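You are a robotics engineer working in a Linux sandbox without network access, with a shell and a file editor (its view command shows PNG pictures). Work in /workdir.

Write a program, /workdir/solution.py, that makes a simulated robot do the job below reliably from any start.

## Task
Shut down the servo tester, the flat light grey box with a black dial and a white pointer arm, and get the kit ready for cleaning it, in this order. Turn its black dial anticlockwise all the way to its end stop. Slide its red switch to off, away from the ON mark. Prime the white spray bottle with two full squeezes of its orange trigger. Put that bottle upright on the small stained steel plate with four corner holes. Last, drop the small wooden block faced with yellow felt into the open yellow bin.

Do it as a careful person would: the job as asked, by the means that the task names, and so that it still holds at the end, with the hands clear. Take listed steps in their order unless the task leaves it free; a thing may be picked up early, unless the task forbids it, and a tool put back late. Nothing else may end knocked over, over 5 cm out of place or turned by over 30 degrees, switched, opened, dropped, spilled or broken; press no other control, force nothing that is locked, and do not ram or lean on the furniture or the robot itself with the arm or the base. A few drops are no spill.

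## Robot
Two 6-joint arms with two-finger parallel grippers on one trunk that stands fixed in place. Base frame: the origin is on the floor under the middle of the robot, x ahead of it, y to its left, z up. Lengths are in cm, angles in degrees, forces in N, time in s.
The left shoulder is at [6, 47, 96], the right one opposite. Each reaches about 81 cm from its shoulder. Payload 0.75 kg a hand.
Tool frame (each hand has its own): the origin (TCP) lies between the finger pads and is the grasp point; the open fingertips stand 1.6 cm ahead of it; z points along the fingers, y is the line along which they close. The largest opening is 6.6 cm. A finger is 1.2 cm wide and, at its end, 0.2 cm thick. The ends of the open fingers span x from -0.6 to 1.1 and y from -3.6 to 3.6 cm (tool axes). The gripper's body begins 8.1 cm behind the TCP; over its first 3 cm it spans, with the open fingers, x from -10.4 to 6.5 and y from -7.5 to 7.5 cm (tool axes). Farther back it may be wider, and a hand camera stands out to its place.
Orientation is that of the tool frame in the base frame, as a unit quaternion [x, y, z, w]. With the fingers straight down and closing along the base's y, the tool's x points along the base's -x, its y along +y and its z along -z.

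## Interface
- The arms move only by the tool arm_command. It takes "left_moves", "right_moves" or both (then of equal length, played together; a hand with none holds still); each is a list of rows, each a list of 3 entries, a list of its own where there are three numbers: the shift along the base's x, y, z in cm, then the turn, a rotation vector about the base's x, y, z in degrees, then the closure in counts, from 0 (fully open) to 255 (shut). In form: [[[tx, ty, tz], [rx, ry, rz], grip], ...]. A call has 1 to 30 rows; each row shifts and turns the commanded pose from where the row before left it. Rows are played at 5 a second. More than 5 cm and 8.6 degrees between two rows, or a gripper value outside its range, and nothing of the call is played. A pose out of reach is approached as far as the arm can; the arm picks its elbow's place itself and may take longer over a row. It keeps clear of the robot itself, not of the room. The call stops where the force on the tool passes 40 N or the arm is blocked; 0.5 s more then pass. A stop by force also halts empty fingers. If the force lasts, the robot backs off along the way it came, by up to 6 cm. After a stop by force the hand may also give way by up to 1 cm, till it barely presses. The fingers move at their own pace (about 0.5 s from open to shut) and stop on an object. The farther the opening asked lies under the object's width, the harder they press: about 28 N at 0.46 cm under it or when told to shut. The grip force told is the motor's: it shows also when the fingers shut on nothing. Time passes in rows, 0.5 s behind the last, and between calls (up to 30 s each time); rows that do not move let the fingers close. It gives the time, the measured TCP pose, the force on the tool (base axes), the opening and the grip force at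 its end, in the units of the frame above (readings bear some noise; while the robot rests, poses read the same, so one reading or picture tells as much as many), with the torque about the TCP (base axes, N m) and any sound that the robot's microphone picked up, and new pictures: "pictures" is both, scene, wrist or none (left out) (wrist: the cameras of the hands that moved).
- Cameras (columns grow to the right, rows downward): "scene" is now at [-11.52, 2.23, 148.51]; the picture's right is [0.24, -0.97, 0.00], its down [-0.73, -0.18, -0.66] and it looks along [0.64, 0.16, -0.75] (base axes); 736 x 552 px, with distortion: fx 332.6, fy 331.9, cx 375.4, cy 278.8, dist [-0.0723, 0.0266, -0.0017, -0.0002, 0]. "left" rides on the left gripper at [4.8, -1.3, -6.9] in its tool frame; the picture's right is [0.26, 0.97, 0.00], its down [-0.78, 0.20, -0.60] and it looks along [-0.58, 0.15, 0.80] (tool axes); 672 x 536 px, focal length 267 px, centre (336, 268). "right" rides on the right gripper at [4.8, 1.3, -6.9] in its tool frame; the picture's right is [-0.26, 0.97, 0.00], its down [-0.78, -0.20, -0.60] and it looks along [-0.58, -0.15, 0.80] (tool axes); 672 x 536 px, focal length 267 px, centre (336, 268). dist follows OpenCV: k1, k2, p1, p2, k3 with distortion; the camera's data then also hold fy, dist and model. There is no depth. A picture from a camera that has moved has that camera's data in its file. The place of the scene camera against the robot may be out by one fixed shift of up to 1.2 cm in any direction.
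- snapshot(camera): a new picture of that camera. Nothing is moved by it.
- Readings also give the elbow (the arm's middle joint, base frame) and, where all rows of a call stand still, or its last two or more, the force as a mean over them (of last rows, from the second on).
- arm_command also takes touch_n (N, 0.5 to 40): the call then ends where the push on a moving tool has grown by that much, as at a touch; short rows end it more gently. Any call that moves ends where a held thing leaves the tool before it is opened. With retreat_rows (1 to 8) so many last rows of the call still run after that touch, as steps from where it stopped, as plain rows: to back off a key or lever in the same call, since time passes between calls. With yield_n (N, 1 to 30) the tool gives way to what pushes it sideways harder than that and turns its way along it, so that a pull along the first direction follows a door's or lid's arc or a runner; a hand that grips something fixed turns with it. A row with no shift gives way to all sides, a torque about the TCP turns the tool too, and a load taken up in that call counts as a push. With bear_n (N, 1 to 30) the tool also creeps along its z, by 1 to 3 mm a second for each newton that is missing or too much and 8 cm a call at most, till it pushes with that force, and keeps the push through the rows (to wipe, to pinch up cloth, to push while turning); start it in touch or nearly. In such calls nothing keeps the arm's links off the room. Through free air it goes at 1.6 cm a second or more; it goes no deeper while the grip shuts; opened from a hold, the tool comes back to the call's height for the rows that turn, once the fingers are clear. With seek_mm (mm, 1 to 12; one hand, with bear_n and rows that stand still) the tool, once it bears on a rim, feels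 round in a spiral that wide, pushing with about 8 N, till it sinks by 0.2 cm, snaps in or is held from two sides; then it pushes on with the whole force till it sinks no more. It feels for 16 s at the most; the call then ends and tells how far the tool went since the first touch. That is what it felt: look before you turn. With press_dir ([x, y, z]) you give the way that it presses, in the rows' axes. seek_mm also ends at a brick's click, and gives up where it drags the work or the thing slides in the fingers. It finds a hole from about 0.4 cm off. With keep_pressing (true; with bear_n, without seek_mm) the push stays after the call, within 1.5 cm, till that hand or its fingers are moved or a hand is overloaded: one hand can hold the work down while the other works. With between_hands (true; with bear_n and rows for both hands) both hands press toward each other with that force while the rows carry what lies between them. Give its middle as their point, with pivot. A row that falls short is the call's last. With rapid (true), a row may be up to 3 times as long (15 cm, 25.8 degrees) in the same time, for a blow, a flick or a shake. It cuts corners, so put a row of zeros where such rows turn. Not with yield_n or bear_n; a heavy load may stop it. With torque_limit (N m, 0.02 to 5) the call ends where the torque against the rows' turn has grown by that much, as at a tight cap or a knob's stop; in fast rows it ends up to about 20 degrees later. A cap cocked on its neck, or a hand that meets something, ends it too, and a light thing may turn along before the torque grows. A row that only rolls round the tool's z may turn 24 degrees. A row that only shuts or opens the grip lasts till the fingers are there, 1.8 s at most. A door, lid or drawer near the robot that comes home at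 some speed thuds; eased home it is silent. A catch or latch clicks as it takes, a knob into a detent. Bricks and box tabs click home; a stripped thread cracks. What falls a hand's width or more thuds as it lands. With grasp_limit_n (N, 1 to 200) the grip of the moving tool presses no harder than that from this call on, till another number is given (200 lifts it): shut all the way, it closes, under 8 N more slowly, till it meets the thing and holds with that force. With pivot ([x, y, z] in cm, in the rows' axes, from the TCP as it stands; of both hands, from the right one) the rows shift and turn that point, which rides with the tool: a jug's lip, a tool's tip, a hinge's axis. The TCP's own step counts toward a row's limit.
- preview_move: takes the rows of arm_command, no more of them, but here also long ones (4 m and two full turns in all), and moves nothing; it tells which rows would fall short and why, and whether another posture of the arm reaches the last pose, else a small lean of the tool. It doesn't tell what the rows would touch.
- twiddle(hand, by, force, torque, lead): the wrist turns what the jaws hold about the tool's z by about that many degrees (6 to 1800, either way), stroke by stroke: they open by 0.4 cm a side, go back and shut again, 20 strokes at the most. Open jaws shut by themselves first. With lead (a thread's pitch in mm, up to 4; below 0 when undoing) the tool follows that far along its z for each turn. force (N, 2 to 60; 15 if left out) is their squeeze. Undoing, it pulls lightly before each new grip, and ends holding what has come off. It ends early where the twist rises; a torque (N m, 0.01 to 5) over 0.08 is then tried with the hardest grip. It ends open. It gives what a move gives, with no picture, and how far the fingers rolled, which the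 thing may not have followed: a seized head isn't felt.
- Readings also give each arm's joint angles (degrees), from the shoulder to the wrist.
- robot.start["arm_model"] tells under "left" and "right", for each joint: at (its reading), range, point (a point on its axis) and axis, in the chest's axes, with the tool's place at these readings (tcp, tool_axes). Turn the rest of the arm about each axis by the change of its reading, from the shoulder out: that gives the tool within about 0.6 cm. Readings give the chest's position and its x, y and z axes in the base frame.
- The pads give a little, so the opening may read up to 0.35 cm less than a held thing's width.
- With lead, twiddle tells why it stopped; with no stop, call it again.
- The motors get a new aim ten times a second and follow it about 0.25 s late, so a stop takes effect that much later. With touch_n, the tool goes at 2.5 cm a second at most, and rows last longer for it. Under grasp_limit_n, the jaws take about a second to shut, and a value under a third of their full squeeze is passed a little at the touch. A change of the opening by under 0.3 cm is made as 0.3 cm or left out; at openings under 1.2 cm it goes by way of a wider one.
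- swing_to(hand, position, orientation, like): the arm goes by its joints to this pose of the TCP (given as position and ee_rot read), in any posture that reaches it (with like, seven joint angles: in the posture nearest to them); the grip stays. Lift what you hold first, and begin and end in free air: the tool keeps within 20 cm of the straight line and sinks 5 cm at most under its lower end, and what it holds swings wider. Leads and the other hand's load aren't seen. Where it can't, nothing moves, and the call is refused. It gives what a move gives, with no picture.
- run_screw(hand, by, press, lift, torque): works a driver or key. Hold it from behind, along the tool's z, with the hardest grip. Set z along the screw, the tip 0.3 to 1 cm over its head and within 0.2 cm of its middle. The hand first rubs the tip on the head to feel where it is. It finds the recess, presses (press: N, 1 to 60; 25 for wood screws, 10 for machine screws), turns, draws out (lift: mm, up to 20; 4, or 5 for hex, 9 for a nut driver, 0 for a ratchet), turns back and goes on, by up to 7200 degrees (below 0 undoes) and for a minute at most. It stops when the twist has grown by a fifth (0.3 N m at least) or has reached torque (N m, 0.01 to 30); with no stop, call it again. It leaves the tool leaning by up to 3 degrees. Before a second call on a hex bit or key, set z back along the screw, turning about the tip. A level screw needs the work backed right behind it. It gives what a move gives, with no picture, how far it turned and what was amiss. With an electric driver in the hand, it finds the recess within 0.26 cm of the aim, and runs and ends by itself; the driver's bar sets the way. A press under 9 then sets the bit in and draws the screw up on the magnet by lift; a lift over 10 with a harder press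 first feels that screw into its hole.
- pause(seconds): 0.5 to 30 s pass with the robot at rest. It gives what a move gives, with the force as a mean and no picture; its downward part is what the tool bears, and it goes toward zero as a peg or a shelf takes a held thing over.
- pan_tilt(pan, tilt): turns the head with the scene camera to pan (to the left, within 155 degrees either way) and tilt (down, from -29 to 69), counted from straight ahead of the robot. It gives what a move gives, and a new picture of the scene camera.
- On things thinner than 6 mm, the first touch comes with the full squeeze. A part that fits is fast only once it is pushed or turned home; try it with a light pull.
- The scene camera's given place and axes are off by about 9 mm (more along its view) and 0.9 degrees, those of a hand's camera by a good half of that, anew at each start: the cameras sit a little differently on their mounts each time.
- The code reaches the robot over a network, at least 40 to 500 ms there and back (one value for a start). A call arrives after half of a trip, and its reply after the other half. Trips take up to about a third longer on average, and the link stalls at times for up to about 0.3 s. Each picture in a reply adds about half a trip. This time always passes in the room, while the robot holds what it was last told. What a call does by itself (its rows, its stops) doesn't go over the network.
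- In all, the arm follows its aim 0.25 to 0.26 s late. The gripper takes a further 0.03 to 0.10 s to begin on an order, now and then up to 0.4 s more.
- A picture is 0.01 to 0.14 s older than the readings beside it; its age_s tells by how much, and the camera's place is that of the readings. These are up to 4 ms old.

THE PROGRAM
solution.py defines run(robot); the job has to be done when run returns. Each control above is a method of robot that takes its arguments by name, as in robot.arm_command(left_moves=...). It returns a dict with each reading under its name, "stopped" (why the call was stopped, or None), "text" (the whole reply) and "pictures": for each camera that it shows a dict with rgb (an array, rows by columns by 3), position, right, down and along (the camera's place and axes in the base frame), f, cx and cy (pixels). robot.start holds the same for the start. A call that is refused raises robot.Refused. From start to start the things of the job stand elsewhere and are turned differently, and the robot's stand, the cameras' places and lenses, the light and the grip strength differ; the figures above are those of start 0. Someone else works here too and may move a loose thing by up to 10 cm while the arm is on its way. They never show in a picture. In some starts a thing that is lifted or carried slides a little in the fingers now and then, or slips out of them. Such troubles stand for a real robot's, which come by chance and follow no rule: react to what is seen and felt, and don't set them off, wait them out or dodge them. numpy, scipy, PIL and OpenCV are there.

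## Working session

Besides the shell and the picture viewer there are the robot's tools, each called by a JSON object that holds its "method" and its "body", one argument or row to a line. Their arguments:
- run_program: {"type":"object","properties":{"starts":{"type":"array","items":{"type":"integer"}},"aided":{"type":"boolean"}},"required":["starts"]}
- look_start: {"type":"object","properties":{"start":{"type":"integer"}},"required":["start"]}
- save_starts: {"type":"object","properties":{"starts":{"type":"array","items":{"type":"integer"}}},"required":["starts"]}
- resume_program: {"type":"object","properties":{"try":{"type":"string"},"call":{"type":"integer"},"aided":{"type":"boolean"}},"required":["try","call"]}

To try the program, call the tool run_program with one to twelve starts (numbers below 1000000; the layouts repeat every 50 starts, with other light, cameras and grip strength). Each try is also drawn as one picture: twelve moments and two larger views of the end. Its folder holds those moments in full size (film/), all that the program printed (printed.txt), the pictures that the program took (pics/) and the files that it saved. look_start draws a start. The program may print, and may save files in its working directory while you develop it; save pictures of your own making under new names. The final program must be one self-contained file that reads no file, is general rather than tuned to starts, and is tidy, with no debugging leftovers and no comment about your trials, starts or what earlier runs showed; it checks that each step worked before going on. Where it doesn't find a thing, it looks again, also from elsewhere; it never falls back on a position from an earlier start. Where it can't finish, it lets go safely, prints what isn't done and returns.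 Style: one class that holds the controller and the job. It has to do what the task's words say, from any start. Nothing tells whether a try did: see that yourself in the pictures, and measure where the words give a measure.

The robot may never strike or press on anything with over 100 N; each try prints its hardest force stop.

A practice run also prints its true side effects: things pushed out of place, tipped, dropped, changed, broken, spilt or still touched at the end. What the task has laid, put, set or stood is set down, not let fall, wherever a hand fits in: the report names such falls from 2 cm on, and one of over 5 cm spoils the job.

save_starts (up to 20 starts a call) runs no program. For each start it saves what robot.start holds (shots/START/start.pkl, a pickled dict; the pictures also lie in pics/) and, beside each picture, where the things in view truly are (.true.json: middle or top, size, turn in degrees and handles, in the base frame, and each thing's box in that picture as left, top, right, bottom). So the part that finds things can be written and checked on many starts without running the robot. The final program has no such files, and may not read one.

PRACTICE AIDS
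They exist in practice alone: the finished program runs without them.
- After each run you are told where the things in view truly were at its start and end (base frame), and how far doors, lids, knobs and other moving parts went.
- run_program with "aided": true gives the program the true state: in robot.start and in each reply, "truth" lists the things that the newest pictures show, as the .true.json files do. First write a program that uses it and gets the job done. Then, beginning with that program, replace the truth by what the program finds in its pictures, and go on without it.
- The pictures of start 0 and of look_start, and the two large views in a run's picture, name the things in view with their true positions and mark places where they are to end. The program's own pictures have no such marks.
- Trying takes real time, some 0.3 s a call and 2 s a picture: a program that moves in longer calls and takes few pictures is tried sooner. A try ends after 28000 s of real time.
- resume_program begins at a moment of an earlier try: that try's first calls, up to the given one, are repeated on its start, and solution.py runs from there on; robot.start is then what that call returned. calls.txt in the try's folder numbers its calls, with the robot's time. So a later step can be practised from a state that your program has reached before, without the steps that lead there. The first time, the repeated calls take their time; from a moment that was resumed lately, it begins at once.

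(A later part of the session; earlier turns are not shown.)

{"method": "run_program", "body": {
  "starts": [7117,8202,8203,8206,8208,8210,8213,8217,8219,8223,8224,8229]
}}

```text
start 7117: the program ran to its end; ended at 296 s after 202 calls; force stops 0; side effects: none; picture: runs/053_start7117/film.png
truly, at the start (base frame, cm): servo dial middle [57.4, -26.1, 94.3], turned to 80.0 degrees (shut 0.0, open 120.0); servo tester switch middle [55.6, -22.6, 93.8], slid to 1.0 (shut 0.0, open 1.0); flux remover bottle trigger middle [47.6, 0.6, 108.0], turned to -0.0 degrees (shut 0.0, open 20.0); flux remover bottle middle [47.5, 3.7, 101.2], turned 92.0 degrees; steel plate middle [61.1, 1.8, 90.2], turned 123.0 degrees; felt block middle [50.6, 15.4, 91.8], turned -7.0 degrees; parts bin middle [52.4, 34.2, 92.6], turned -123.0 degrees; wire brush middle [51.5, -82.0, 92.0], turned -88.0 degrees
truly, at the end (base frame, cm): servo dial middle [56.7, -26.4, 94.3], turned to 0.0 degrees (shut 0.0, open 120.0); servo tester switch middle [53.8, -23.0, 93.8], slid to -0.0 (shut 0.0, open 1.0); flux remover bottle trigger middle [61.8, -2.3, 108.5], turned to -0.0 degrees (shut 0.0, open 20.0); flux remover bottle middle [61.7, 0.7, 101.7], turned 93.0 degrees; steel plate middle [61.1, 1.8, 90.2], turned 123.0 degrees; felt block middle [51.8, 33.3, 92.2], turned 56.0 degrees; parts bin middle [52.4, 34.2, 92.6], turned -123.0 degrees; vice screw bar middle [38.6, 77.0, 94.6], turned to 0.0 degrees (shut 0.0, open 200.0); vice jaw middle [46.1, 77.0, 97.0], slid to 0.0 (shut 0.0, open 8.0); sanding block middle [54.0, 56.0, 91.5], turned -85.0 degrees; servo horn middle [57.7, -34.0, 95.8], turned to -60.0 degrees (shut -70.0, open 70.0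); sweep key middle [53.9, -29.6, 93.4], slid to -0.0 (shut 0.0, open 0.2)
truly, parts that move: servo dial turns from 0 (shut) to 120 (open) degrees: 80 at the start, 0 to 80.4 on the way, 0 at the end; servo tester switch slides from 0 (shut) to 10 (open) mm: 10 at the start, -0 to 10 on the way, -0 at the end; flux remover bottle trigger turns from 0 (shut) to 20 (open) degrees: -0 at the start, -0 to 20 on the way, -0 at the end; servo horn turns from -70 (shut) to 70 (open) degrees: 20 at the start, -60 to 20.2 on the way, -60 at the end; sweep key slides from 0 (shut) to 2 (open) mm: -0 at the start, -0 to -0 on the way, -0 at the end; vice screw bar turns from 0 (shut) to 200 (open) degrees: 0 at the start, 0 to 0 on the way, 0 at the end; vice jaw slides from 0 (shut) to 80 (open) mm: 0 at the start, 0 to 0 on the way, 0 at the end; test key slides from 0 (shut) to 2 (open) mm: -0 at the start, -0 to -0 on the way, -0 at the end
All done.

start 8202: the program ran to its end; ended at 275 s after 186 calls; force stops 0; side effects: none; picture: runs/053_start8202/film.png
truly, at the start (base frame, cm): servo dial middle [52.4, -41.1, 94.3], turned to 80.0 degrees (shut 0.0, open 120.0); servo tester switch middle [50.6, -37.6, 93.8], slid to 1.0 (shut 0.0, open 1.0); flux remover bottle trigger middle [55.4, -26.0, 108.0], turned to -0.0 degrees (shut 0.0, open 20.0); flux remover bottle middle [56.9, -28.7, 101.2], turned -61.0 degrees; steel plate middle [57.0, -3.0, 90.2], turned -90.0 degrees; felt block middle [45.6, 0.6, 91.8], turned 73.0 degrees; parts bin middle [55.8, 21.4, 92.6], turned -28.0 degrees; vice jaw middle [41.1, 62.0, 97.0], slid to 0.0 (shut 0.0, open 8.0); vice screw bar middle [33.6, 62.0, 94.6], turned to 0.0 degrees (shut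 0.0, open 200.0); sanding block middle [49.0, 41.0, 91.5], turned -85.0 degrees; sweep key middle [49.5, -44.2, 93.4], slid to -0.0 (shut 0.0, open 0.2); servo horn middle [53.6, -49.8, 95.8], turned to 20.1 degrees (shut -70.0, open 70.0); servo tester middle [53.0, -45.0, 92.7], turned -90.0 degrees; printed panel middle [62.0, 41.0, 90.6], turned -87.0 degrees
truly, at the end (base frame, cm): servo dial middle [51.6, -41.5, 94.3], turned to 0.0 degrees (shut 0.0, open 120.0); servo tester switch middle [48.6, -38.2, 93.8], slid to -0.0 (shut 0.0, open 1.0); flux remover bottle trigger middle [56.6, 1.7, 108.5], turned to -0.0 degrees (shut 0.0, open 20.0); flux remover bottle middle [56.9, -1.4, 101.7], turned -85.0 degrees; steel plate middle [57.0, -3.0, 90.2], turned -90.0 degrees; felt block middle [56.1, 21.2, 92.2], turned 153.0 degrees; parts bin middle [55.8, 21.4, 92.6], turned -28.0 degrees; vice screw bar middle [33.6, 62.0, 94.6], turned to 0.0 degrees (shut 0.0, open 200.0); vice jaw middle [41.1, 62.0, 97.0], slid to 0.0 (shut 0.0, open 8.0); sweep key middle [49.0, -44.8, 93.4], slid to -0.0 (shut 0.0, open 0.2); servo horn middle [53.1, -49.0, 95.8], turned to -60.0 degrees (shut -70.0, open 70.0); sanding block middle [49.0, 41.0, 91.5], turned -85.0 degrees; servo tester middle [52.5, -45.4, 92.7], turned -86.0 degrees; printed panel middle [62.0, 41.0, 90.6], turned -87.0 degrees
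truly, parts that move: servo dial turns from 0 (shut) to 120 (open) degrees: 80 at the start, 0 to 80.3 on the way, 0 at the end; servo tester switch slides from 0 (shut) to 10 (open) mm: 10 at the start, -0 to 10 on the way, -0 at the end; flux remover bottle trigger turns from 0 (shut) to 20 (open) degrees: -0 at the start, -0 to 20 on the way, -0 at the end; vice jaw slides from 0 (shut) to 80 (open) mm: 0 at the start, 0 to 0 on the way, 0 at the end; vice screw bar turns from 0 (shut) to 200 (open) degrees: 0 at the start, 0 to 0 on the way, 0 at the end; sweep key slides from 0 (shut) to 2 (open) mm: -0 at the start, -0 to -0 on the way, -0 at the end; servo horn turns from -70 (shut) to 70 (open) degrees: 20.1 at the start, -60 to 20.2 on the way, -60 at the end; test key slides from 0 (shut) to 2 (open) mm: -0 at the start, -0 to -0 on the way, -0 at the end
All done.

start 8203: the program ran to its end; ended at 242 s after 179 calls; force stops 0; side effects: none; picture: runs/053_start8203/film.png
truly, at the start (base frame, cm): servo dial middle [42.4, -31.1, 94.3], turned to 80.0 degrees (shut 0.0, open 120.0); servo tester switch middle [40.6, -27.6, 93.8], slid to 1.0 (shut 0.0, open 1.0); flux remover bottle trigger middle [40.3, -6.8, 108.0], turned to -0.0 degrees (shut 0.0, open 20.0); flux remover bottle middle [38.7, -9.5, 101.2], turned -121.0 degrees; steel plate middle [47.0, 7.0, 90.2], turned -90.0 degrees; felt block middle [36.6, 8.6, 91.8], turned -15.0 degrees; parts bin middle [35.6, 25.2, 92.6], turned 98.0 degrees; sanding block middle [39.0, 51.0, 91.5], turned -85.0 degrees; sweep key middle [39.5, -34.2, 93.4], slid to -0.0 (shut 0.0, open 0.2); vice jaw middle [31.1, 72.0, 97.0], slid to 0.0 (shut 0.0, open 8.0); servo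 tester middle [43.0, -35.0, 92.7], turned -90.0 degrees; servo horn middle [43.6, -39.8, 95.8], turned to 20.1 degrees (shut -70.0, open 70.0); vice screw bar middle [23.6, 72.0, 94.6], turned to 0.0 degrees (shut 0.0, open 200.0); printed panel middle [52.0, 51.0, 90.6], turned -87.0 degrees; servo middle [60.6, 53.0, 92.0], turned -96.0 degrees; servo middle [60.6, 60.5, 92.0], turned -88.0 degrees
truly, at the end (base frame, cm): servo dial middle [41.5, -31.3, 94.3], turned to 0.0 degrees (shut 0.0, open 120.0); servo tester switch middle [38.6, -27.9, 93.8], slid to -0.0 (shut 0.0, open 1.0); flux remover bottle trigger middle [48.7, 11.2, 108.5], turned to -0.0 degrees (shut 0.0, open 20.0); flux remover bottle middle [47.2, 8.5, 101.7], turned -118.0 degrees; steel plate middle [47.0, 7.0, 90.2], turned -90.0 degrees; felt block middle [35.6, 25.1, 92.2], turned -95.0 degrees; parts bin middle [35.5, 25.2, 92.6], turned 98.0 degrees; sanding block middle [39.0, 51.0, 91.5], turned -85.0 degrees; vice jaw middle [31.1, 72.0, 97.0], slid to 0.0 (shut 0.0, open 8.0); servo horn middle [42.7, -38.9, 95.8], turned to -60.0 degrees (shut -70.0, open 70.0); vice screw bar middle [23.6, 72.0, 94.6], turned to 0.0 degrees (shut 0.0, open 200.0); sweep key middle [38.8, -34.5, 93.4], slid to -0.0 (shut 0.0, open 0.2); servo tester middle [42.3, -35.2, 92.7], turned -88.0 degrees; printed panel middle [52.0, 51.0, 90.6], turned -87.0 degrees; test key middle [57.9, -46.0, 93.0], slid to -0.0 (shut 0.0, open 0.2); spare fuse middle [58.0, -55.5, 91.8], turned -90.0 degrees
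truly, parts that move: servo dial turns from 0 (shut) to 120 (open) degrees: 80 at the start, -0 to 80.1 on the way, 0 at the end; servo tester switch slides from 0 (shut) to 10 (open) mm: 10 at the start, -0 to 10 on the way, -0 at the end; flux remover bottle trigger turns from 0 (shut) to 20 (open) degrees: -0 at the start, -0 to 20 on the way, -0 at the end; sweep key slides from 0 (shut) to 2 (open) mm: -0 at the start, -0 to -0 on the way, -0 at the end; vice jaw slides from 0 (shut) to 80 (open) mm: 0 at the start, 0 to 0 on the way, 0 at the end; servo horn turns from -70 (shut) to 70 (open) degrees: 20.1 at the start, -60 to 20.1 on the way, -60 at the end; vice screw bar turns from 0 (shut) to 200 (open) degrees: 0 at the start, 0 to 0 on the way, 0 at the end; test key slides from 0 (shut) to 2 (open) mm: -0 at the start, -0 to -0 on the way, -0 at the end
All done.

start 8206: the program ran to its end; ended at 233 s after 153 calls; force stops 0; side effects: none; picture: runs/053_start8206/film.png
truly, at the start (base frame, cm): servo dial middle [52.4, -31.1, 94.3], turned to 80.0 degrees (shut 0.0, open 120.0); servo tester switch middle [50.6, -27.6, 93.8], slid to 1.0 (shut 0.0, open 1.0); flux remover bottle trigger middle [53.8, -14.1, 108.0], turned to -0.0 degrees (shut 0.0, open 20.0); flux remover bottle middle [51.4, -12.1, 101.2], turned 139.0 degrees; steel plate middle [57.0, 3.7, 90.2], turned -100.0 degrees; felt block middle [43.3, 19.7, 91.8], turned 69.0 degrees; parts bin middle [62.4, 30.4, 92.6], turned -7.0 degrees; sanding block middle [49.0, 51.0, 91.5], turned -85.0 degrees; vice screw bar middle [33.6, 72.0, 94.6], turned to 0.0 degrees (shut 0.0, open 200.0); vice jaw middle [41.1, 72.0, 97.0], slid to 0.0 (shut 0.0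, open 8.0); wire brush middle [46.5, -87.0, 92.0], turned -88.0 degrees; printed panel middle [62.0, 51.0, 90.6], turned -87.0 degrees
truly, at the end (base frame, cm): servo dial middle [51.8, -31.9, 94.3], turned to 0.0 degrees (shut 0.0, open 120.0); servo tester switch middle [48.8, -28.6, 93.8], slid to -0.0 (shut 0.0, open 1.0); flux remover bottle trigger middle [59.6, 0.8, 108.5], turned to -0.0 degrees (shut 0.0, open 20.0); flux remover bottle middle [57.4, 2.8, 101.7], turned 137.0 degrees; steel plate middle [57.0, 3.7, 90.2], turned -100.0 degrees; felt block middle [62.8, 30.6, 92.2], turned 173.0 degrees; parts bin middle [62.5, 30.6, 92.6], turned -8.0 degrees; vice screw bar middle [33.6, 72.0, 94.6], turned to 0.0 degrees (shut 0.0, open 200.0); vice jaw middle [41.1, 72.0, 97.0], slid to 0.0 (shut 0.0, open 8.0); sanding block middle [49.0, 51.0, 91.5], turned -85.0 degrees; servo horn middle [53.2, -39.5, 95.8], turned to -60.0 degrees (shut -70.0, open 70.0); sweep key middle [49.1, -35.2, 93.4], slid to -0.0 (shut 0.0, open 0.2); servo tester middle [52.7, -35.8, 92.7], turned -86.0 degrees; printed panel middle [62.0, 51.0, 90.6], turned -87.0 degrees
truly, parts that move: servo dial turns from 0 (shut) to 120 (open) degrees: 80 at the start, 0 to 80 on the way, 0 at the end; servo tester switch slides from 0 (shut) to 10 (open) mm: 10 at the start, -0 to 10 on the way, -0 at the end; flux remover bottle trigger turns from 0 (shut) to 20 (open) degrees: -0 at the start, -0 to 20 on the way, -0 at the end; vice screw bar turns from 0 (shut) to 200 (open) degrees: 0 at the start, 0 to 0 on the way, 0 at the end; vice jaw slides from 0 (shut) to 80 (open) mm: 0 at the start, 0 to 0 on the way, 0 at the end; servo horn turns from -70 (shut) to 70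 (open) degrees: 20 at the start, -60 to 20 on the way, -60 at the end; sweep key slides from 0 (shut) to 2 (open) mm: -0 at the start, -0 to -0 on the way, -0 at the end; test key slides from 0 (shut) to 2 (open) mm: -0 at the start, -0 to -0 on the way, -0 at the end
All done.

start 8208: the program ran to its end; ended at 197 s after 169 calls; force stops 0; side effects: none; picture: runs/053_start8208/film.png
truly, at the start (base frame, cm): servo dial middle [42.4, -31.1, 94.3], turned to 80.0 degrees (shut 0.0, open 120.0); servo tester switch middle [40.6, -27.6, 93.8], slid to 1.0 (shut 0.0, open 1.0); flux remover bottle trigger middle [47.3, -6.0, 108.0], turned to -0.0 degrees (shut 0.0, open 20.0); flux remover bottle middle [47.3, -9.1, 101.2], turned -90.0 degrees; steel plate middle [46.1, 5.9, 90.2], turned -77.0 degrees; felt block middle [34.0, 7.3, 91.8], turned -83.0 degrees; parts bin middle [37.2, 32.4, 92.6], turned -72.0 degrees; sanding block middle [39.0, 51.0, 91.5], turned -85.0 degrees; sweep key middle [39.5, -34.2, 93.4], slid to -0.0 (shut 0.0, open 0.2); vice jaw middle [31.1, 72.0, 97.0], slid to 0.0 (shut 0.0, open 8.0); servo tester middle [43.0, -35.0, 92.7], turned -90.0 degrees; servo horn middle [43.6, -39.8, 95.8], turned to 20.1 degrees (shut -70.0, open 70.0); vice screw bar middle [23.6, 72.0, 94.6], turned to 0.0 degrees (shut 0.0, open 200.0); printed panel middle [52.0, 51.0, 90.6], turned -87.0 degrees; servo middle [60.6, 53.0, 92.0], turned -96.0 degrees; servo middle [60.6, 60.5, 92.0], turned -88.0 degrees
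truly, at the end (base frame, cm): servo dial middle [41.9, -31.2, 94.3], turned to 0.0 degrees (shut 0.0, open 120.0); servo tester switch middle [39.0, -27.8, 93.8], slid to -0.0 (shut 0.0, open 1.0); flux remover bottle trigger middle [46.2, 10.5, 108.5], turned to -0.0 degrees (shut 0.0, open 20.0); flux remover bottle middle [46.0, 7.5, 101.7], turned -93.0 degrees; steel plate middle [46.1, 5.9, 90.2], turned -77.0 degrees; felt block middle [37.5, 31.9, 92.2], turned -72.0 degrees; parts bin middle [37.2, 32.4, 92.6], turned -72.0 degrees; sanding block middle [39.0, 51.0, 91.5], turned -85.0 degrees; servo horn middle [43.0, -38.8, 95.8], turned to -60.0 degrees (shut -70.0, open 70.0); sweep key middle [39.1, -34.4, 93.4], slid to -0.0 (shut 0.0, open 0.2); servo tester middle [42.6, -35.1, 92.7], turned -88.0 degrees; printed panel middle [52.0, 51.0, 90.6], turned -87.0 degrees; test key middle [57.9, -46.0, 93.0], slid to -0.0 (shut 0.0, open 0.2); spare fuse middle [58.0, -55.5, 91.8], turned -90.0 degrees; spare fuse middle [58.0, -60.0, 91.8], turned -90.0 degrees; servo middle [60.6, 53.0, 92.0], turned -96.0 degrees
truly, parts that move: servo dial turns from 0 (shut) to 120 (open) degrees: 80 at the start, -0 to 80 on the way, 0 at the end; servo tester switch slides from 0 (shut) to 10 (open) mm: 10 at the start, -0 to 10 on the way, -0 at the end; flux remover bottle trigger turns from 0 (shut) to 20 (open) degrees: -0 at the start, -0 to 20 on the way, -0 at the end; sweep key slides from 0 (shut) to 2 (open) mm: -0 at the start, -0 to -0 on the way, -0 at the end; vice jaw slides from 0 (shut) to 80 (open) mm: 0 at the start, 0 to 0 on the way, 0 at the end; servo horn turns from -70 (shut) to 70 (open) degrees: 20.1 at the start, -60 to 20.1 on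 the way, -60 at the end; vice screw bar turns from 0 (shut) to 200 (open) degrees: 0 at the start, 0 to 0 on the way, 0 at the end; test key slides from 0 (shut) to 2 (open) mm: -0 at the start, -0 to -0 on the way, -0 at the end
All done.

start 8210: the program ran to its end; ended at 302 s after 231 calls; force stops 0; side effects: none; picture: runs/053_start8210/film.png
truly, at the start (base frame, cm): servo dial middle [57.4, -26.1, 94.3], turned to 80.0 degrees (shut 0.0, open 120.0); servo tester switch middle [55.6, -22.6, 93.8], slid to 1.0 (shut 0.0, open 1.0); flux remover bottle trigger middle [47.7, -4.9, 108.0], turned to -0.0 degrees (shut 0.0, open 20.0); flux remover bottle middle [49.6, -2.5, 101.2], turned 49.0 degrees; steel plate middle [62.6, 16.4, 90.2], turned -81.0 degrees; felt block middle [50.8, 20.1, 91.8], turned -148.0 degrees; parts bin middle [66.0, 37.6, 92.6], turned -32.0 degrees; wire brush middle [51.5, -82.0, 92.0], turned -88.0 degrees
truly, at the end (base frame, cm): servo dial middle [56.8, -26.5, 94.3], turned to 0.0 degrees (shut 0.0, open 120.0); servo tester switch middle [53.8, -23.2, 93.8], slid to -0.0 (shut 0.0, open 1.0); flux remover bottle trigger middle [59.6, 13.1, 108.5], turned to -0.0 degrees (shut 0.0, open 20.0); flux remover bottle middle [61.5, 15.5, 101.7], turned 51.0 degrees; steel plate middle [62.6, 16.4, 90.2], turned -80.0 degrees; felt block middle [66.2, 37.3, 92.2], turned 146.0 degrees; parts bin middle [66.0, 37.6, 92.6], turned -32.0 degrees; vice screw bar middle [38.6, 77.0, 94.6], turned to 0.0 degrees (shut 0.0, open 200.0); vice jaw middle [46.1, 77.0, 97.0], slid to 0.0 (shut 0.0, open 8.0); sanding block middle [54.0, 56.0, 91.5], turned -85.0 degrees; servo horn middle [58.1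, -34.1, 95.8], turned to -60.0 degrees (shut -70.0, open 70.0); sweep key middle [54.1, -29.8, 93.4], slid to -0.0 (shut 0.0, open 0.2)
truly, parts that move: servo dial turns from 0 (shut) to 120 (open) degrees: 80 at the start, -0 to 80.2 on the way, 0 at the end; servo tester switch slides from 0 (shut) to 10 (open) mm: 10 at the start, -0 to 10 on the way, -0 at the end; flux remover bottle trigger turns from 0 (shut) to 20 (open) degrees: -0 at the start, -0 to 20 on the way, -0 at the end; servo horn turns from -70 (shut) to 70 (open) degrees: 20 at the start, -60 to 20.1 on the way, -60 at the end; sweep key slides from 0 (shut) to 2 (open) mm: -0 at the start, -0 to -0 on the way, -0 at the end; vice screw bar turns from 0 (shut) to 200 (open) degrees: 0 at the start, 0 to 0 on the way, 0 at the end; vice jaw slides from 0 (shut) to 80 (open) mm: 0 at the start, 0 to 0 on the way, 0 at the end; test key slides from 0 (shut) to 2 (open) mm: -0 at the start, -0 to -0 on the way, -0 at the end
Setback (drop the block into the bin): the block is not where it was
All done.

start 8213: the program ran to its end; ended at 286 s after 191 calls; force stops 0; side effects: none; picture: runs/053_start8213/film.png
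truly, at the start (base frame, cm): servo dial middle [57.4, -21.1, 94.3], turned to 80.0 degrees (shut 0.0, open 120.0); servo tester switch middle [55.6, -17.6, 93.8], slid to 1.0 (shut 0.0, open 1.0); flux remover bottle trigger middle [54.7, -1.1, 108.0], turned to -0.0 degrees (shut 0.0, open 20.0); flux remover bottle middle [53.4, -3.8, 101.2], turned -116.0 degrees; steel plate middle [62.0, 17.0, 90.2], turned -90.0 degrees; felt block middle [51.7, 9.9, 91.8], turned -178.0 degrees; parts bin middle [61.4, 39.7, 92.6], turned 35.0 degrees; sweep key middle [54.5, -24.2, 93.4], slid to -0.0 (shut 0.0, open 0.2); servo horn middle [58.6, -29.8, 95.8], turned to 20.1 degrees (shut -70.0, open 70.0); servo tester middle [58.0, -25.0, 92.7], turned -90.0 degrees
truly, at the end (base frame, cm): servo dial middle [57.0, -20.7, 94.3], turned to 0.0 degrees (shut 0.0, open 120.0); servo tester switch middle [54.1, -17.3, 93.8], slid to 0.0 (shut 0.0, open 1.0); flux remover bottle trigger middle [59.7, 21.6, 108.5], turned to -0.0 degrees (shut 0.0, open 20.0); flux remover bottle middle [61.4, 19.1, 101.7], turned -56.0 degrees; steel plate middle [62.0, 17.0, 90.2], turned -90.0 degrees; felt block middle [61.2, 39.6, 92.2], turned -144.0 degrees; parts bin middle [61.4, 39.7, 92.6], turned 35.0 degrees; sanding block middle [54.0, 61.0, 91.5], turned -85.0 degrees; vice screw bar middle [38.6, 82.0, 94.6], turned to 0.0 degrees (shut 0.0, open 200.0); vice jaw middle [46.1, 82.0, 97.0], slid to 0.0 (shut 0.0, open 8.0); servo horn middle [58.2, -28.3, 95.8], turned to -60.0 degrees (shut -70.0, open 70.0)
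truly, parts that move: servo dial turns from 0 (shut) to 120 (open) degrees: 80 at the start, -0 to 80 on the way, 0 at the end; servo tester switch slides from 0 (shut) to 10 (open) mm: 10 at the start, -0 to 10 on the way, 0 at the end; flux remover bottle trigger turns from 0 (shut) to 20 (open) degrees: -0 at the start, -0 to 20 on the way, -0 at the end; sweep key slides from 0 (shut) to 2 (open) mm: -0 at the start, -0 to -0 on the way, -0 at the end; servo horn turns from -70 (shut) to 70 (open) degrees: 20.1 at the start, -60 to 20.1 on the way, -60 at the end; vice screw bar turns from 0 (shut) to 200 (open) degrees: 0 at the start, 0 to 0 on the way, 0 at the end; vice jaw slides from 0 (shut) to 80 (open) mm: 0 at the start, 0 to 0 on the way, 0 at the end; test key slides from 0 (shut) to 2 (open) mm: -0 at the start, -0 to -0 on the way, -0 at the end
All done.

start 8217: the program ran to its end; ended at 232 s after 201 calls; force stops 0; side effects: none; picture: runs/053_start8217/film.png
truly, at the start (base frame, cm): servo dial middle [57.4, -26.1, 94.3], turned to 80.0 degrees (shut 0.0, open 120.0); servo tester switch middle [55.6, -22.6, 93.8], slid to 1.0 (shut 0.0, open 1.0); flux remover bottle trigger middle [47.6, 0.6, 108.0], turned to -0.0 degrees (shut 0.0, open 20.0); flux remover bottle middle [47.5, 3.6, 101.2], turned 92.0 degrees; steel plate middle [61.1, 1.8, 90.2], turned 123.0 degrees; felt block middle [50.6, 15.4, 91.8], turned -7.0 degrees; parts bin middle [52.4, 34.2, 92.6], turned -123.0 degrees; wire brush middle [51.5, -82.0, 92.0], turned -88.0 degrees
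truly, at the end (base frame, cm): servo dial middle [56.4, -26.9, 94.3], turned to 0.0 degrees (shut 0.0, open 120.0); servo tester switch middle [53.2, -23.8, 93.8], slid to -0.0 (shut 0.0, open 1.0); flux remover bottle trigger middle [63.1, -2.2, 108.5], turned to -0.0 degrees (shut 0.0, open 20.0); flux remover bottle middle [62.1, 0.7, 101.7], turned 110.0 degrees; steel plate middle [61.1, 1.8, 90.2], turned 123.0 degrees; felt block middle [52.8, 34.7, 92.2], turned 68.0 degrees; parts bin middle [52.4, 34.2, 92.6], turned -123.0 degrees; vice screw bar middle [38.6, 77.0, 94.6], turned to 0.0 degrees (shut 0.0, open 200.0); vice jaw middle [46.1, 77.0, 97.0], slid to 0.0 (shut 0.0, open 8.0); sanding block middle [54.0, 56.0, 91.5], turned -85.0 degrees; servo horn middle [58.1, -34.4, 95.8], turned to -60.0 degrees (shut -70.0, open 70.0); sweep key middle [53.9, -30.4, 93.4], slid to -0.0 (shut 0.0, open 0.2)
truly, parts that move: servo dial turns from 0 (shut) to 120 (open) degrees: 80 at the start, 0 to 80 on the way, 0 at the end; servo tester switch slides from 0 (shut) to 10 (open) mm: 10 at the start, -0 to 10 on the way, -0 at the end; flux remover bottle trigger turns from 0 (shut) to 20 (open) degrees: -0 at the start, -0 to 20 on the way, -0 at the end; servo horn turns from -70 (shut) to 70 (open) degrees: 20 at the start, -60 to 20 on the way, -60 at the end; sweep key slides from 0 (shut) to 2 (open) mm: -0 at the start, -0 to -0 on the way, -0 at the end; vice screw bar turns from 0 (shut) to 200 (open) degrees: 0 at the start, 0 to 0 on the way, 0 at the end; vice jaw slides from 0 (shut) to 80 (open) mm: 0 at the start, 0 to 0 on the way, 0 at the end; test key slides from 0 (shut) to 2 (open) mm: -0 at the start, -0 to -0 on the way, -0 at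 the end
All done.

start 8219: the program ran to its end; ended at 220 s after 167 calls; force stops 0; side effects: none; picture: runs/053_start8219/film.png
truly, at the start (base frame, cm): servo dial middle [52.4, -21.1, 94.3], turned to 80.0 degrees (shut 0.0, open 120.0); servo tester switch middle [50.6, -17.6, 93.8], slid to 1.0 (shut 0.0, open 1.0); flux remover bottle trigger middle [43.0, 10.1, 108.0], turned to -0.0 degrees (shut 0.0, open 20.0); flux remover bottle middle [42.6, 7.0, 101.2], turned -97.0 degrees; steel plate middle [57.4, 5.3, 90.2], turned -79.0 degrees; felt block middle [43.8, 23.4, 91.8], turned 24.0 degrees; parts bin middle [46.8, 36.6, 92.6], turned 56.0 degrees; servo horn middle [53.6, -29.8, 95.8], turned to 20.1 degrees (shut -70.0, open 70.0); sweep key middle [49.5, -24.2, 93.4], slid to -0.0 (shut 0.0, open 0.2); servo tester middle [53.0, -25.0, 92.7], turned -90.0 degrees; wire brush middle [46.5, -77.0, 92.0], turned -88.0 degrees; spare fuse middle [68.0, -45.5, 91.8], turned -90.0 degrees
truly, at the end (base frame, cm): servo dial middle [52.1, -21.4, 94.3], turned to 0.0 degrees (shut 0.0, open 120.0); servo tester switch middle [49.1, -18.1, 93.8], slid to -0.0 (shut 0.0, open 1.0); flux remover bottle trigger middle [57.3, 8.9, 108.5], turned to -0.0 degrees (shut 0.0, open 20.0); flux remover bottle middle [56.8, 5.9, 101.7], turned -100.0 degrees; steel plate middle [57.4, 5.3, 90.2], turned -79.0 degrees; felt block middle [47.0, 37.5, 92.2], turned -130.0 degrees; parts bin middle [46.8, 36.6, 92.6], turned 57.0 degrees; sanding block middle [49.0, 61.0, 91.5], turned -85.0 degrees; vice screw bar middle [33.6, 82.0, 94.6], turned to 0.0 degrees (shut 0.0, open 200.0); vice jaw middle [41.1, 82.0, 97.0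], slid to 0.0 (shut 0.0, open 8.0); servo horn middle [53.4, -29.0, 95.8], turned to -60.0 degrees (shut -70.0, open 70.0); wire brush middle [46.5, -77.0, 92.0], turned -88.0 degrees; sweep key middle [49.4, -24.7, 93.4], slid to -0.0 (shut 0.0, open 0.2); printed panel middle [62.0, 61.0, 90.6], turned -87.0 degrees
truly, parts that move: servo dial turns from 0 (shut) to 120 (open) degrees: 80 at the start, -0 to 80.1 on the way, 0 at the end; servo tester switch slides from 0 (shut) to 10 (open) mm: 10 at the start, -0 to 10 on the way, -0 at the end; flux remover bottle trigger turns from 0 (shut) to 20 (open) degrees: -0 at the start, -0 to 20 on the way, -0 at the end; servo horn turns from -70 (shut) to 70 (open) degrees: 20.1 at the start, -60 to 20.1 on the way, -60 at the end; sweep key slides from 0 (shut) to 2 (open) mm: -0 at the start, -0 to -0 on the way, -0 at the end; vice jaw slides from 0 (shut) to 80 (open) mm: 0 at the start, 0 to 0 on the way, 0 at the end; vice screw bar turns from 0 (shut) to 200 (open) degrees: 0 at the start, 0 to 0 on the way, 0 at the end; test key slides from 0 (shut) to 2 (open) mm: -0 at the start, -0 to -0 on the way, -0 at the end
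All done.

start 8223: the program ran to its end; ended at 412 s after 249 calls; force stops 0; side effects: none; picture: runs/053_start8223/film.png
truly, at the start (base frame, cm): servo dial middle [62.4, -31.1, 94.3], turned to 80.0 degrees (shut 0.0, open 120.0); servo tester switch middle [60.6, -27.6, 93.8], slid to 1.0 (shut 0.0, open 1.0); flux remover bottle trigger middle [61.8, -10.0, 108.0], turned to -0.0 degrees (shut 0.0, open 20.0); flux remover bottle middle [64.5, -11.5, 101.2], turned -30.0 degrees; steel plate middle [67.0, 7.0, 90.2], turned -90.0 degrees; felt block middle [52.8, 13.4, 91.8], turned -178.0 degrees; parts bin middle [61.4, 34.1, 92.6], turned 62.0 degrees; vice screw bar middle [43.6, 72.0, 94.6], turned to 0.0 degrees (shut 0.0, open 200.0); vice jaw middle [51.1, 72.0, 97.0], slid to 0.0 (shut 0.0, open 8.0); sanding block middle [59.0, 51.0, 91.5], turned -85.0 degrees; sweep key middle [59.5, -34.2, 93.4], slid to -0.0 (shut 0.0, open 0.2); servo tester middle [63.0, -35.0, 92.7], turned -90.0 degrees; servo horn middle [63.6, -39.8, 95.8], turned to 20.1 degrees (shut -70.0, open 70.0)
truly, at the end (base frame, cm): servo dial middle [61.7, -31.0, 94.3], turned to 0.0 degrees (shut 0.0, open 120.0); servo tester switch middle [58.8, -27.6, 93.8], slid to -0.0 (shut 0.0, open 1.0); flux remover bottle trigger middle [66.4, 9.3, 108.5], turned to -0.0 degrees (shut 0.0, open 20.0); flux remover bottle middle [67.8, 6.6, 101.7], turned -64.0 degrees; steel plate middle [67.0, 7.0, 90.2], turned -90.0 degrees; felt block middle [61.9, 34.0, 92.2], turned -123.0 degrees; parts bin middle [61.4, 34.1, 92.6], turned 62.0 degrees; vice screw bar middle [43.6, 72.0, 94.6], turned to 0.0 degrees (shut 0.0, open 200.0); vice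 jaw middle [51.1, 72.0, 97.0], slid to 0.0 (shut 0.0, open 8.0); sanding block middle [59.0, 51.0, 91.5], turned -85.0 degrees; servo horn middle [62.7, -38.6, 95.8], turned to -60.0 degrees (shut -70.0, open 70.0); sweep key middle [58.8, -34.2, 93.4], slid to -0.0 (shut 0.0, open 0.2)
truly, parts that move: servo dial turns from 0 (shut) to 120 (open) degrees: 80 at the start, 0 to 80 on the way, 0 at the end; servo tester switch slides from 0 (shut) to 10 (open) mm: 10 at the start, -0 to 10 on the way, -0 at the end; flux remover bottle trigger turns from 0 (shut) to 20 (open) degrees: -0 at the start, -0 to 20 on the way, -0 at the end; vice screw bar turns from 0 (shut) to 200 (open) degrees: 0 at the start, 0 to 0 on the way, 0 at the end; vice jaw slides from 0 (shut) to 80 (open) mm: 0 at the start, 0 to 0 on the way, 0 at the end; sweep key slides from 0 (shut) to 2 (open) mm: -0 at the start, -0 to -0 on the way, -0 at the end; servo horn turns from -70 (shut) to 70 (open) degrees: 20.1 at the start, -60 to 20.1 on the way, -60 at the end; test key slides from 0 (shut) to 2 (open) mm: -0 at the start, -0 to -0 on the way, -0 at the end
Setback (slide the switch to off): the tester is not where it was
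All done.

start 8224: the program ran to its end; ended at 440 s after 258 calls; force stops 0; side effects: none; picture: runs/053_start8224/film.png
truly, at the start (base frame, cm): servo dial middle [62.4, -31.1, 94.3], turned to 80.0 degrees (shut 0.0, open 120.0); servo tester switch middle [60.6, -27.6, 93.8], slid to 1.0 (shut 0.0, open 1.0); flux remover bottle trigger middle [70.0, -14.7, 108.0], turned to -0.0 degrees (shut 0.0, open 20.0); flux remover bottle middle [69.4, -11.7, 101.2], turned 102.0 degrees; steel plate middle [65.4, 4.3, 90.2], turned -90.0 degrees; felt block middle [55.3, 0.3, 91.8], turned 89.0 degrees; parts bin middle [58.8, 30.2, 92.6], turned 146.0 degrees
truly, at the end (base frame, cm): servo dial middle [61.2, -31.5, 94.3], turned to 0.0 degrees (shut 0.0, open 120.0); servo tester switch middle [58.2, -28.2, 93.8], slid to -0.0 (shut 0.0, open 1.0); flux remover bottle trigger middle [65.4, 1.0, 108.5], turned to -0.0 degrees (shut 0.0, open 20.0); flux remover bottle middle [65.8, 4.1, 101.7], turned 82.0 degrees; steel plate middle [65.4, 4.3, 90.2], turned -90.0 degrees; felt block middle [59.0, 29.9, 92.2], turned 146.0 degrees; parts bin middle [58.8, 30.2, 92.6], turned 146.0 degrees; vice screw bar middle [43.6, 72.0, 94.6], turned to 0.0 degrees (shut 0.0, open 200.0); vice jaw middle [51.1, 72.0, 97.0], slid to 0.0 (shut 0.0, open 8.0); sanding block middle [59.0, 51.0, 91.5], turned -85.0 degrees; sweep key middle [58.6, -34.8, 93.4], slid to -0.0 (shut 0.0, open 0.2); servo horn middle [62.6, -39.0, 95.8], turned to -60.0 degrees (shut -70.0, open 70.0)
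truly, parts that move: servo dial turns from 0 (shut) to 120 (open) degrees: 80 at the start, 0 to 80.1 on the way, 0 at the end; servo tester switch slides from 0 (shut) to 10 (open) mm: 10 at the start, -0 to 10 on the way, -0 at the end; flux remover bottle trigger turns from 0 (shut) to 20 (open) degrees: -0 at the start, -0 to 20 on the way, -0 at the end; servo horn turns from -70 (shut) to 70 (open) degrees: 20 at the start, -60 to 20 on the way, -60 at the end; sweep key slides from 0 (shut) to 2 (open) mm: -0 at the start, -0 to -0 on the way, -0 at the end; vice screw bar turns from 0 (shut) to 200 (open) degrees: 0 at the start, 0 to 0 on the way, 0 at the end; vice jaw slides from 0 (shut) to 80 (open) mm: 0 at the start, 0 to 0 on the way, 0 at the end; test key slides from 0 (shut) to 2 (open) mm: -0 at the start, -0 to -0 on the way, -0 at the end
All done.

start 8229: the program ran to its end; ended at 317 s after 228 calls; force stops 0; side effects: none; picture: runs/053_start8229/film.png
truly, at the start (base frame, cm): servo dial middle [57.4, -31.1, 94.3], turned to 80.0 degrees (shut 0.0, open 120.0); servo tester switch middle [55.6, -27.6, 93.8], slid to 1.0 (shut 0.0, open 1.0); flux remover bottle middle [54.8, -19.5, 101.2], turned 161.0 degrees; steel plate middle [61.7, 5.9, 90.2], turned -99.0 degrees; felt block middle [47.7, 15.9, 91.8], turned -85.0 degrees; parts bin middle [61.6, 22.4, 92.6], turned -17.0 degrees; vice screw bar middle [38.6, 72.0, 94.6], turned to 0.0 degrees (shut 0.0, open 200.0); sanding block middle [54.0, 51.0, 91.5], turned -85.0 degrees; vice jaw middle [46.1, 72.0, 97.0], slid to 0.0 (shut 0.0, open 8.0); wire brush middle [51.5, -87.0, 92.0], turned -88.0 degrees
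truly, at the end (base frame, cm): servo dial middle [56.3, -31.7, 94.3], turned to 0.0 degrees (shut 0.0, open 120.0); servo tester switch middle [53.3, -28.4, 93.8], slid to 0.0 (shut 0.0, open 1.0); flux remover bottle trigger middle [61.6, 10.0, 108.5], turned to -0.0 degrees (shut 0.0, open 20.0); flux remover bottle middle [61.7, 6.9, 101.7], turned -88.0 degrees; steel plate middle [61.7, 5.9, 90.2], turned -99.0 degrees; felt block middle [62.0, 22.3, 92.2], turned -18.0 degrees; parts bin middle [61.6, 22.4, 92.6], turned -17.0 degrees; vice screw bar middle [38.6, 72.0, 94.6], turned to 0.0 degrees (shut 0.0, open 200.0); vice jaw middle [46.1, 72.0, 97.0], slid to 0.0 (shut 0.0, open 8.0); sanding block middle [54.0, 51.0, 91.5], turned -85.0 degrees; servo horn middle [57.6, -39.3, 95.8], turned to -60.0 degrees (shut -70.0, open 70.0); sweep key middle [53.6, -35.0, 93.4], slid to -0.0 (shut 0.0, open 0.2); servo tester middle [57.1, -35.6, 92.7], turned -87.0 degrees
truly, parts that move: servo dial turns from 0 (shut) to 120 (open) degrees: 80 at the start, 0 to 80 on the way, 0 at the end; servo tester switch slides from 0 (shut) to 10 (open) mm: 10 at the start, -0 to 10 on the way, 0 at the end; vice screw bar turns from 0 (shut) to 200 (open) degrees: 0 at the start, 0 to 0 on the way, 0 at the end; vice jaw slides from 0 (shut) to 80 (open) mm: 0 at the start, 0 to 0 on the way, 0 at the end; servo horn turns from -70 (shut) to 70 (open) degrees: 20 at the start, -60 to 20 on the way, -60 at the end; sweep key slides from 0 (shut) to 2 (open) mm: -0 at the start, -0 to -0 on the way, -0 at the end; test key slides from 0 (shut) to 2 (open) mm: -0 at the start, -0 to -0 on the way, -0 at the end; flux remover bottle trigger turns from 0 (shut) to 20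 (open) degrees: -0 at the start, -0 to 20 on the way, -0 at the end
All done.
```

```bash
cd /workdir && rm -f m.png && python - <<'E'
import numpy as np, glob
from PIL import Image, ImageDraw
D={7117:((61.7,.7,93),(61.1,1.8,123)),8202:((56.9,-1.4,-85),(57,-3,-90)),8203:((47.2,8.5,-118),(47,7,-90)),8206:((57.4,2.8,137),(57,3.7,-100)),
8208:((46,7.5,-93),(46.1,5.9,-77)),8210:((61.5,15.5,51),(62.6,16.4,-80)),8213:((61.4,19.1,-56),(62,17,-90)),8217:((62.1,.7,110),(61.1,1.8,123)),
8219:((56.8,5.9,-100),(57.4,5.3,-79)),8223:((67.8,6.6,-64),(67,7,-90)),8224:((65.8,4.1,82),(65.4,4.3,-90)),8229:((61.7,6.9,-88),(61.7,5.9,-99))}
R=lambda a:np.array([[np.cos(np.radians(a)),-np.sin(np.radians(a))],[np.sin(np.radians(a)),np.cos(np.radians(a))]])
t=np.linspace(0,2*np.pi,90); out=[]
for k,(b,p) in D.items():
    c=np.array(b[:2])+R(b[2])@[0.8,0]
    loc=(c+(R(b[2])@np.array([3.8*np.cos(t),2.25*np.sin(t)])).T-p[:2])@R(p[2])
    out.append('%d: %.1f'%(k,(np.array([7.35,4.85])-abs(loc)).min()))
print('foot to plate edge, cm:',', '.join(out))
W=Image.new('RGB',(3*460,4*170))
for i,k in enumerate(D):
    im=Image.open(sorted(glob.glob(f'runs/053_start{k}/film/11_*.png'))[0]).convert('RGB')
    im=im.crop((96,70,556,240)); ImageDraw.Draw(im).text((4,4),str(k),fill=(255,0,0)); W.paste(im,((i%3)*460,(i//3)*170))
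W.save('m.png')
E
cmp solution.py runs/053_start8229/solution.py && echo "solution.py is the tried one"; grep -c "^class " solution.py; grep -n "open(\|truth\|/workdir" solution.py; python -m pyflakes solution.py 2>&1 | head -3
```

```text
foot to plate edge, cm: 7117: 1.8, 8202: 2.6, 8203: 2.0, 8206: 1.3, 8208: 2.4, 8210: 1.0, 8213: 1.9, 8217: 2.1, 8219: 1.6, 8223: 1.1, 8224: 2.0, 8229: 2.5
solution.py is the tried one
1
python3.13: No module named pyflakes
```

View /workdir/m.png

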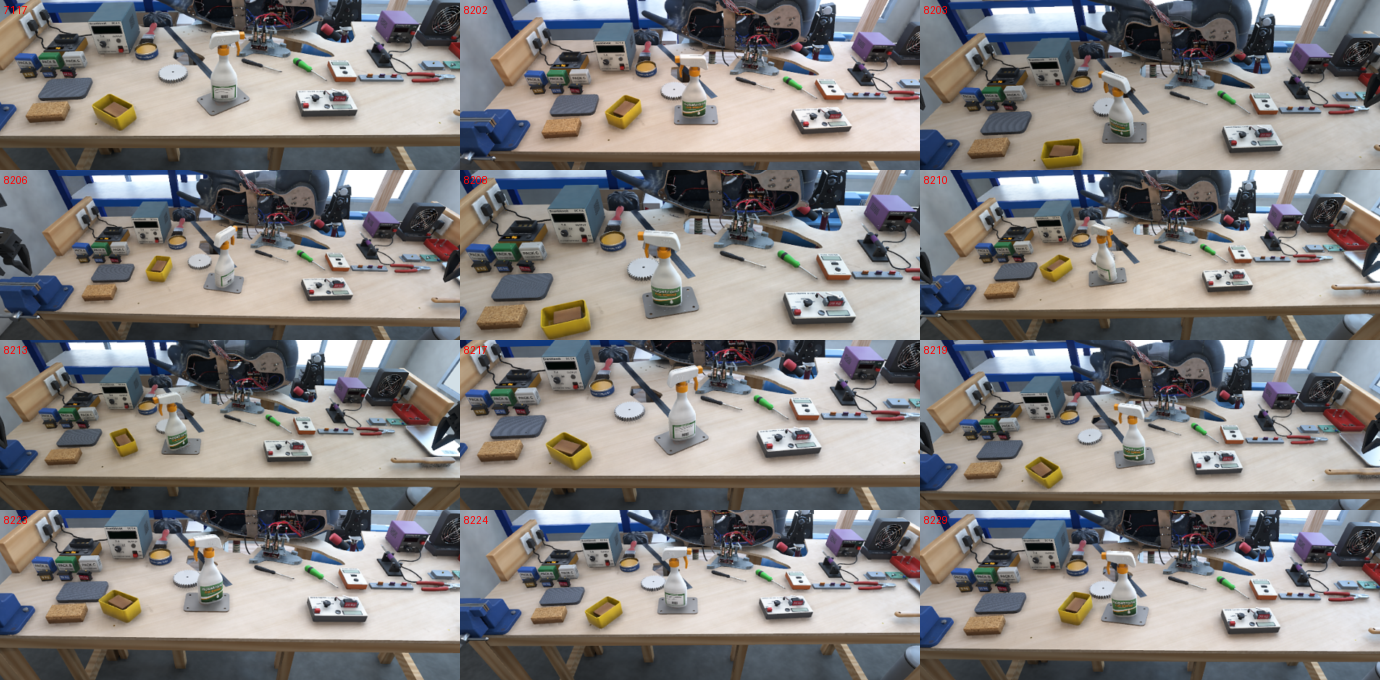

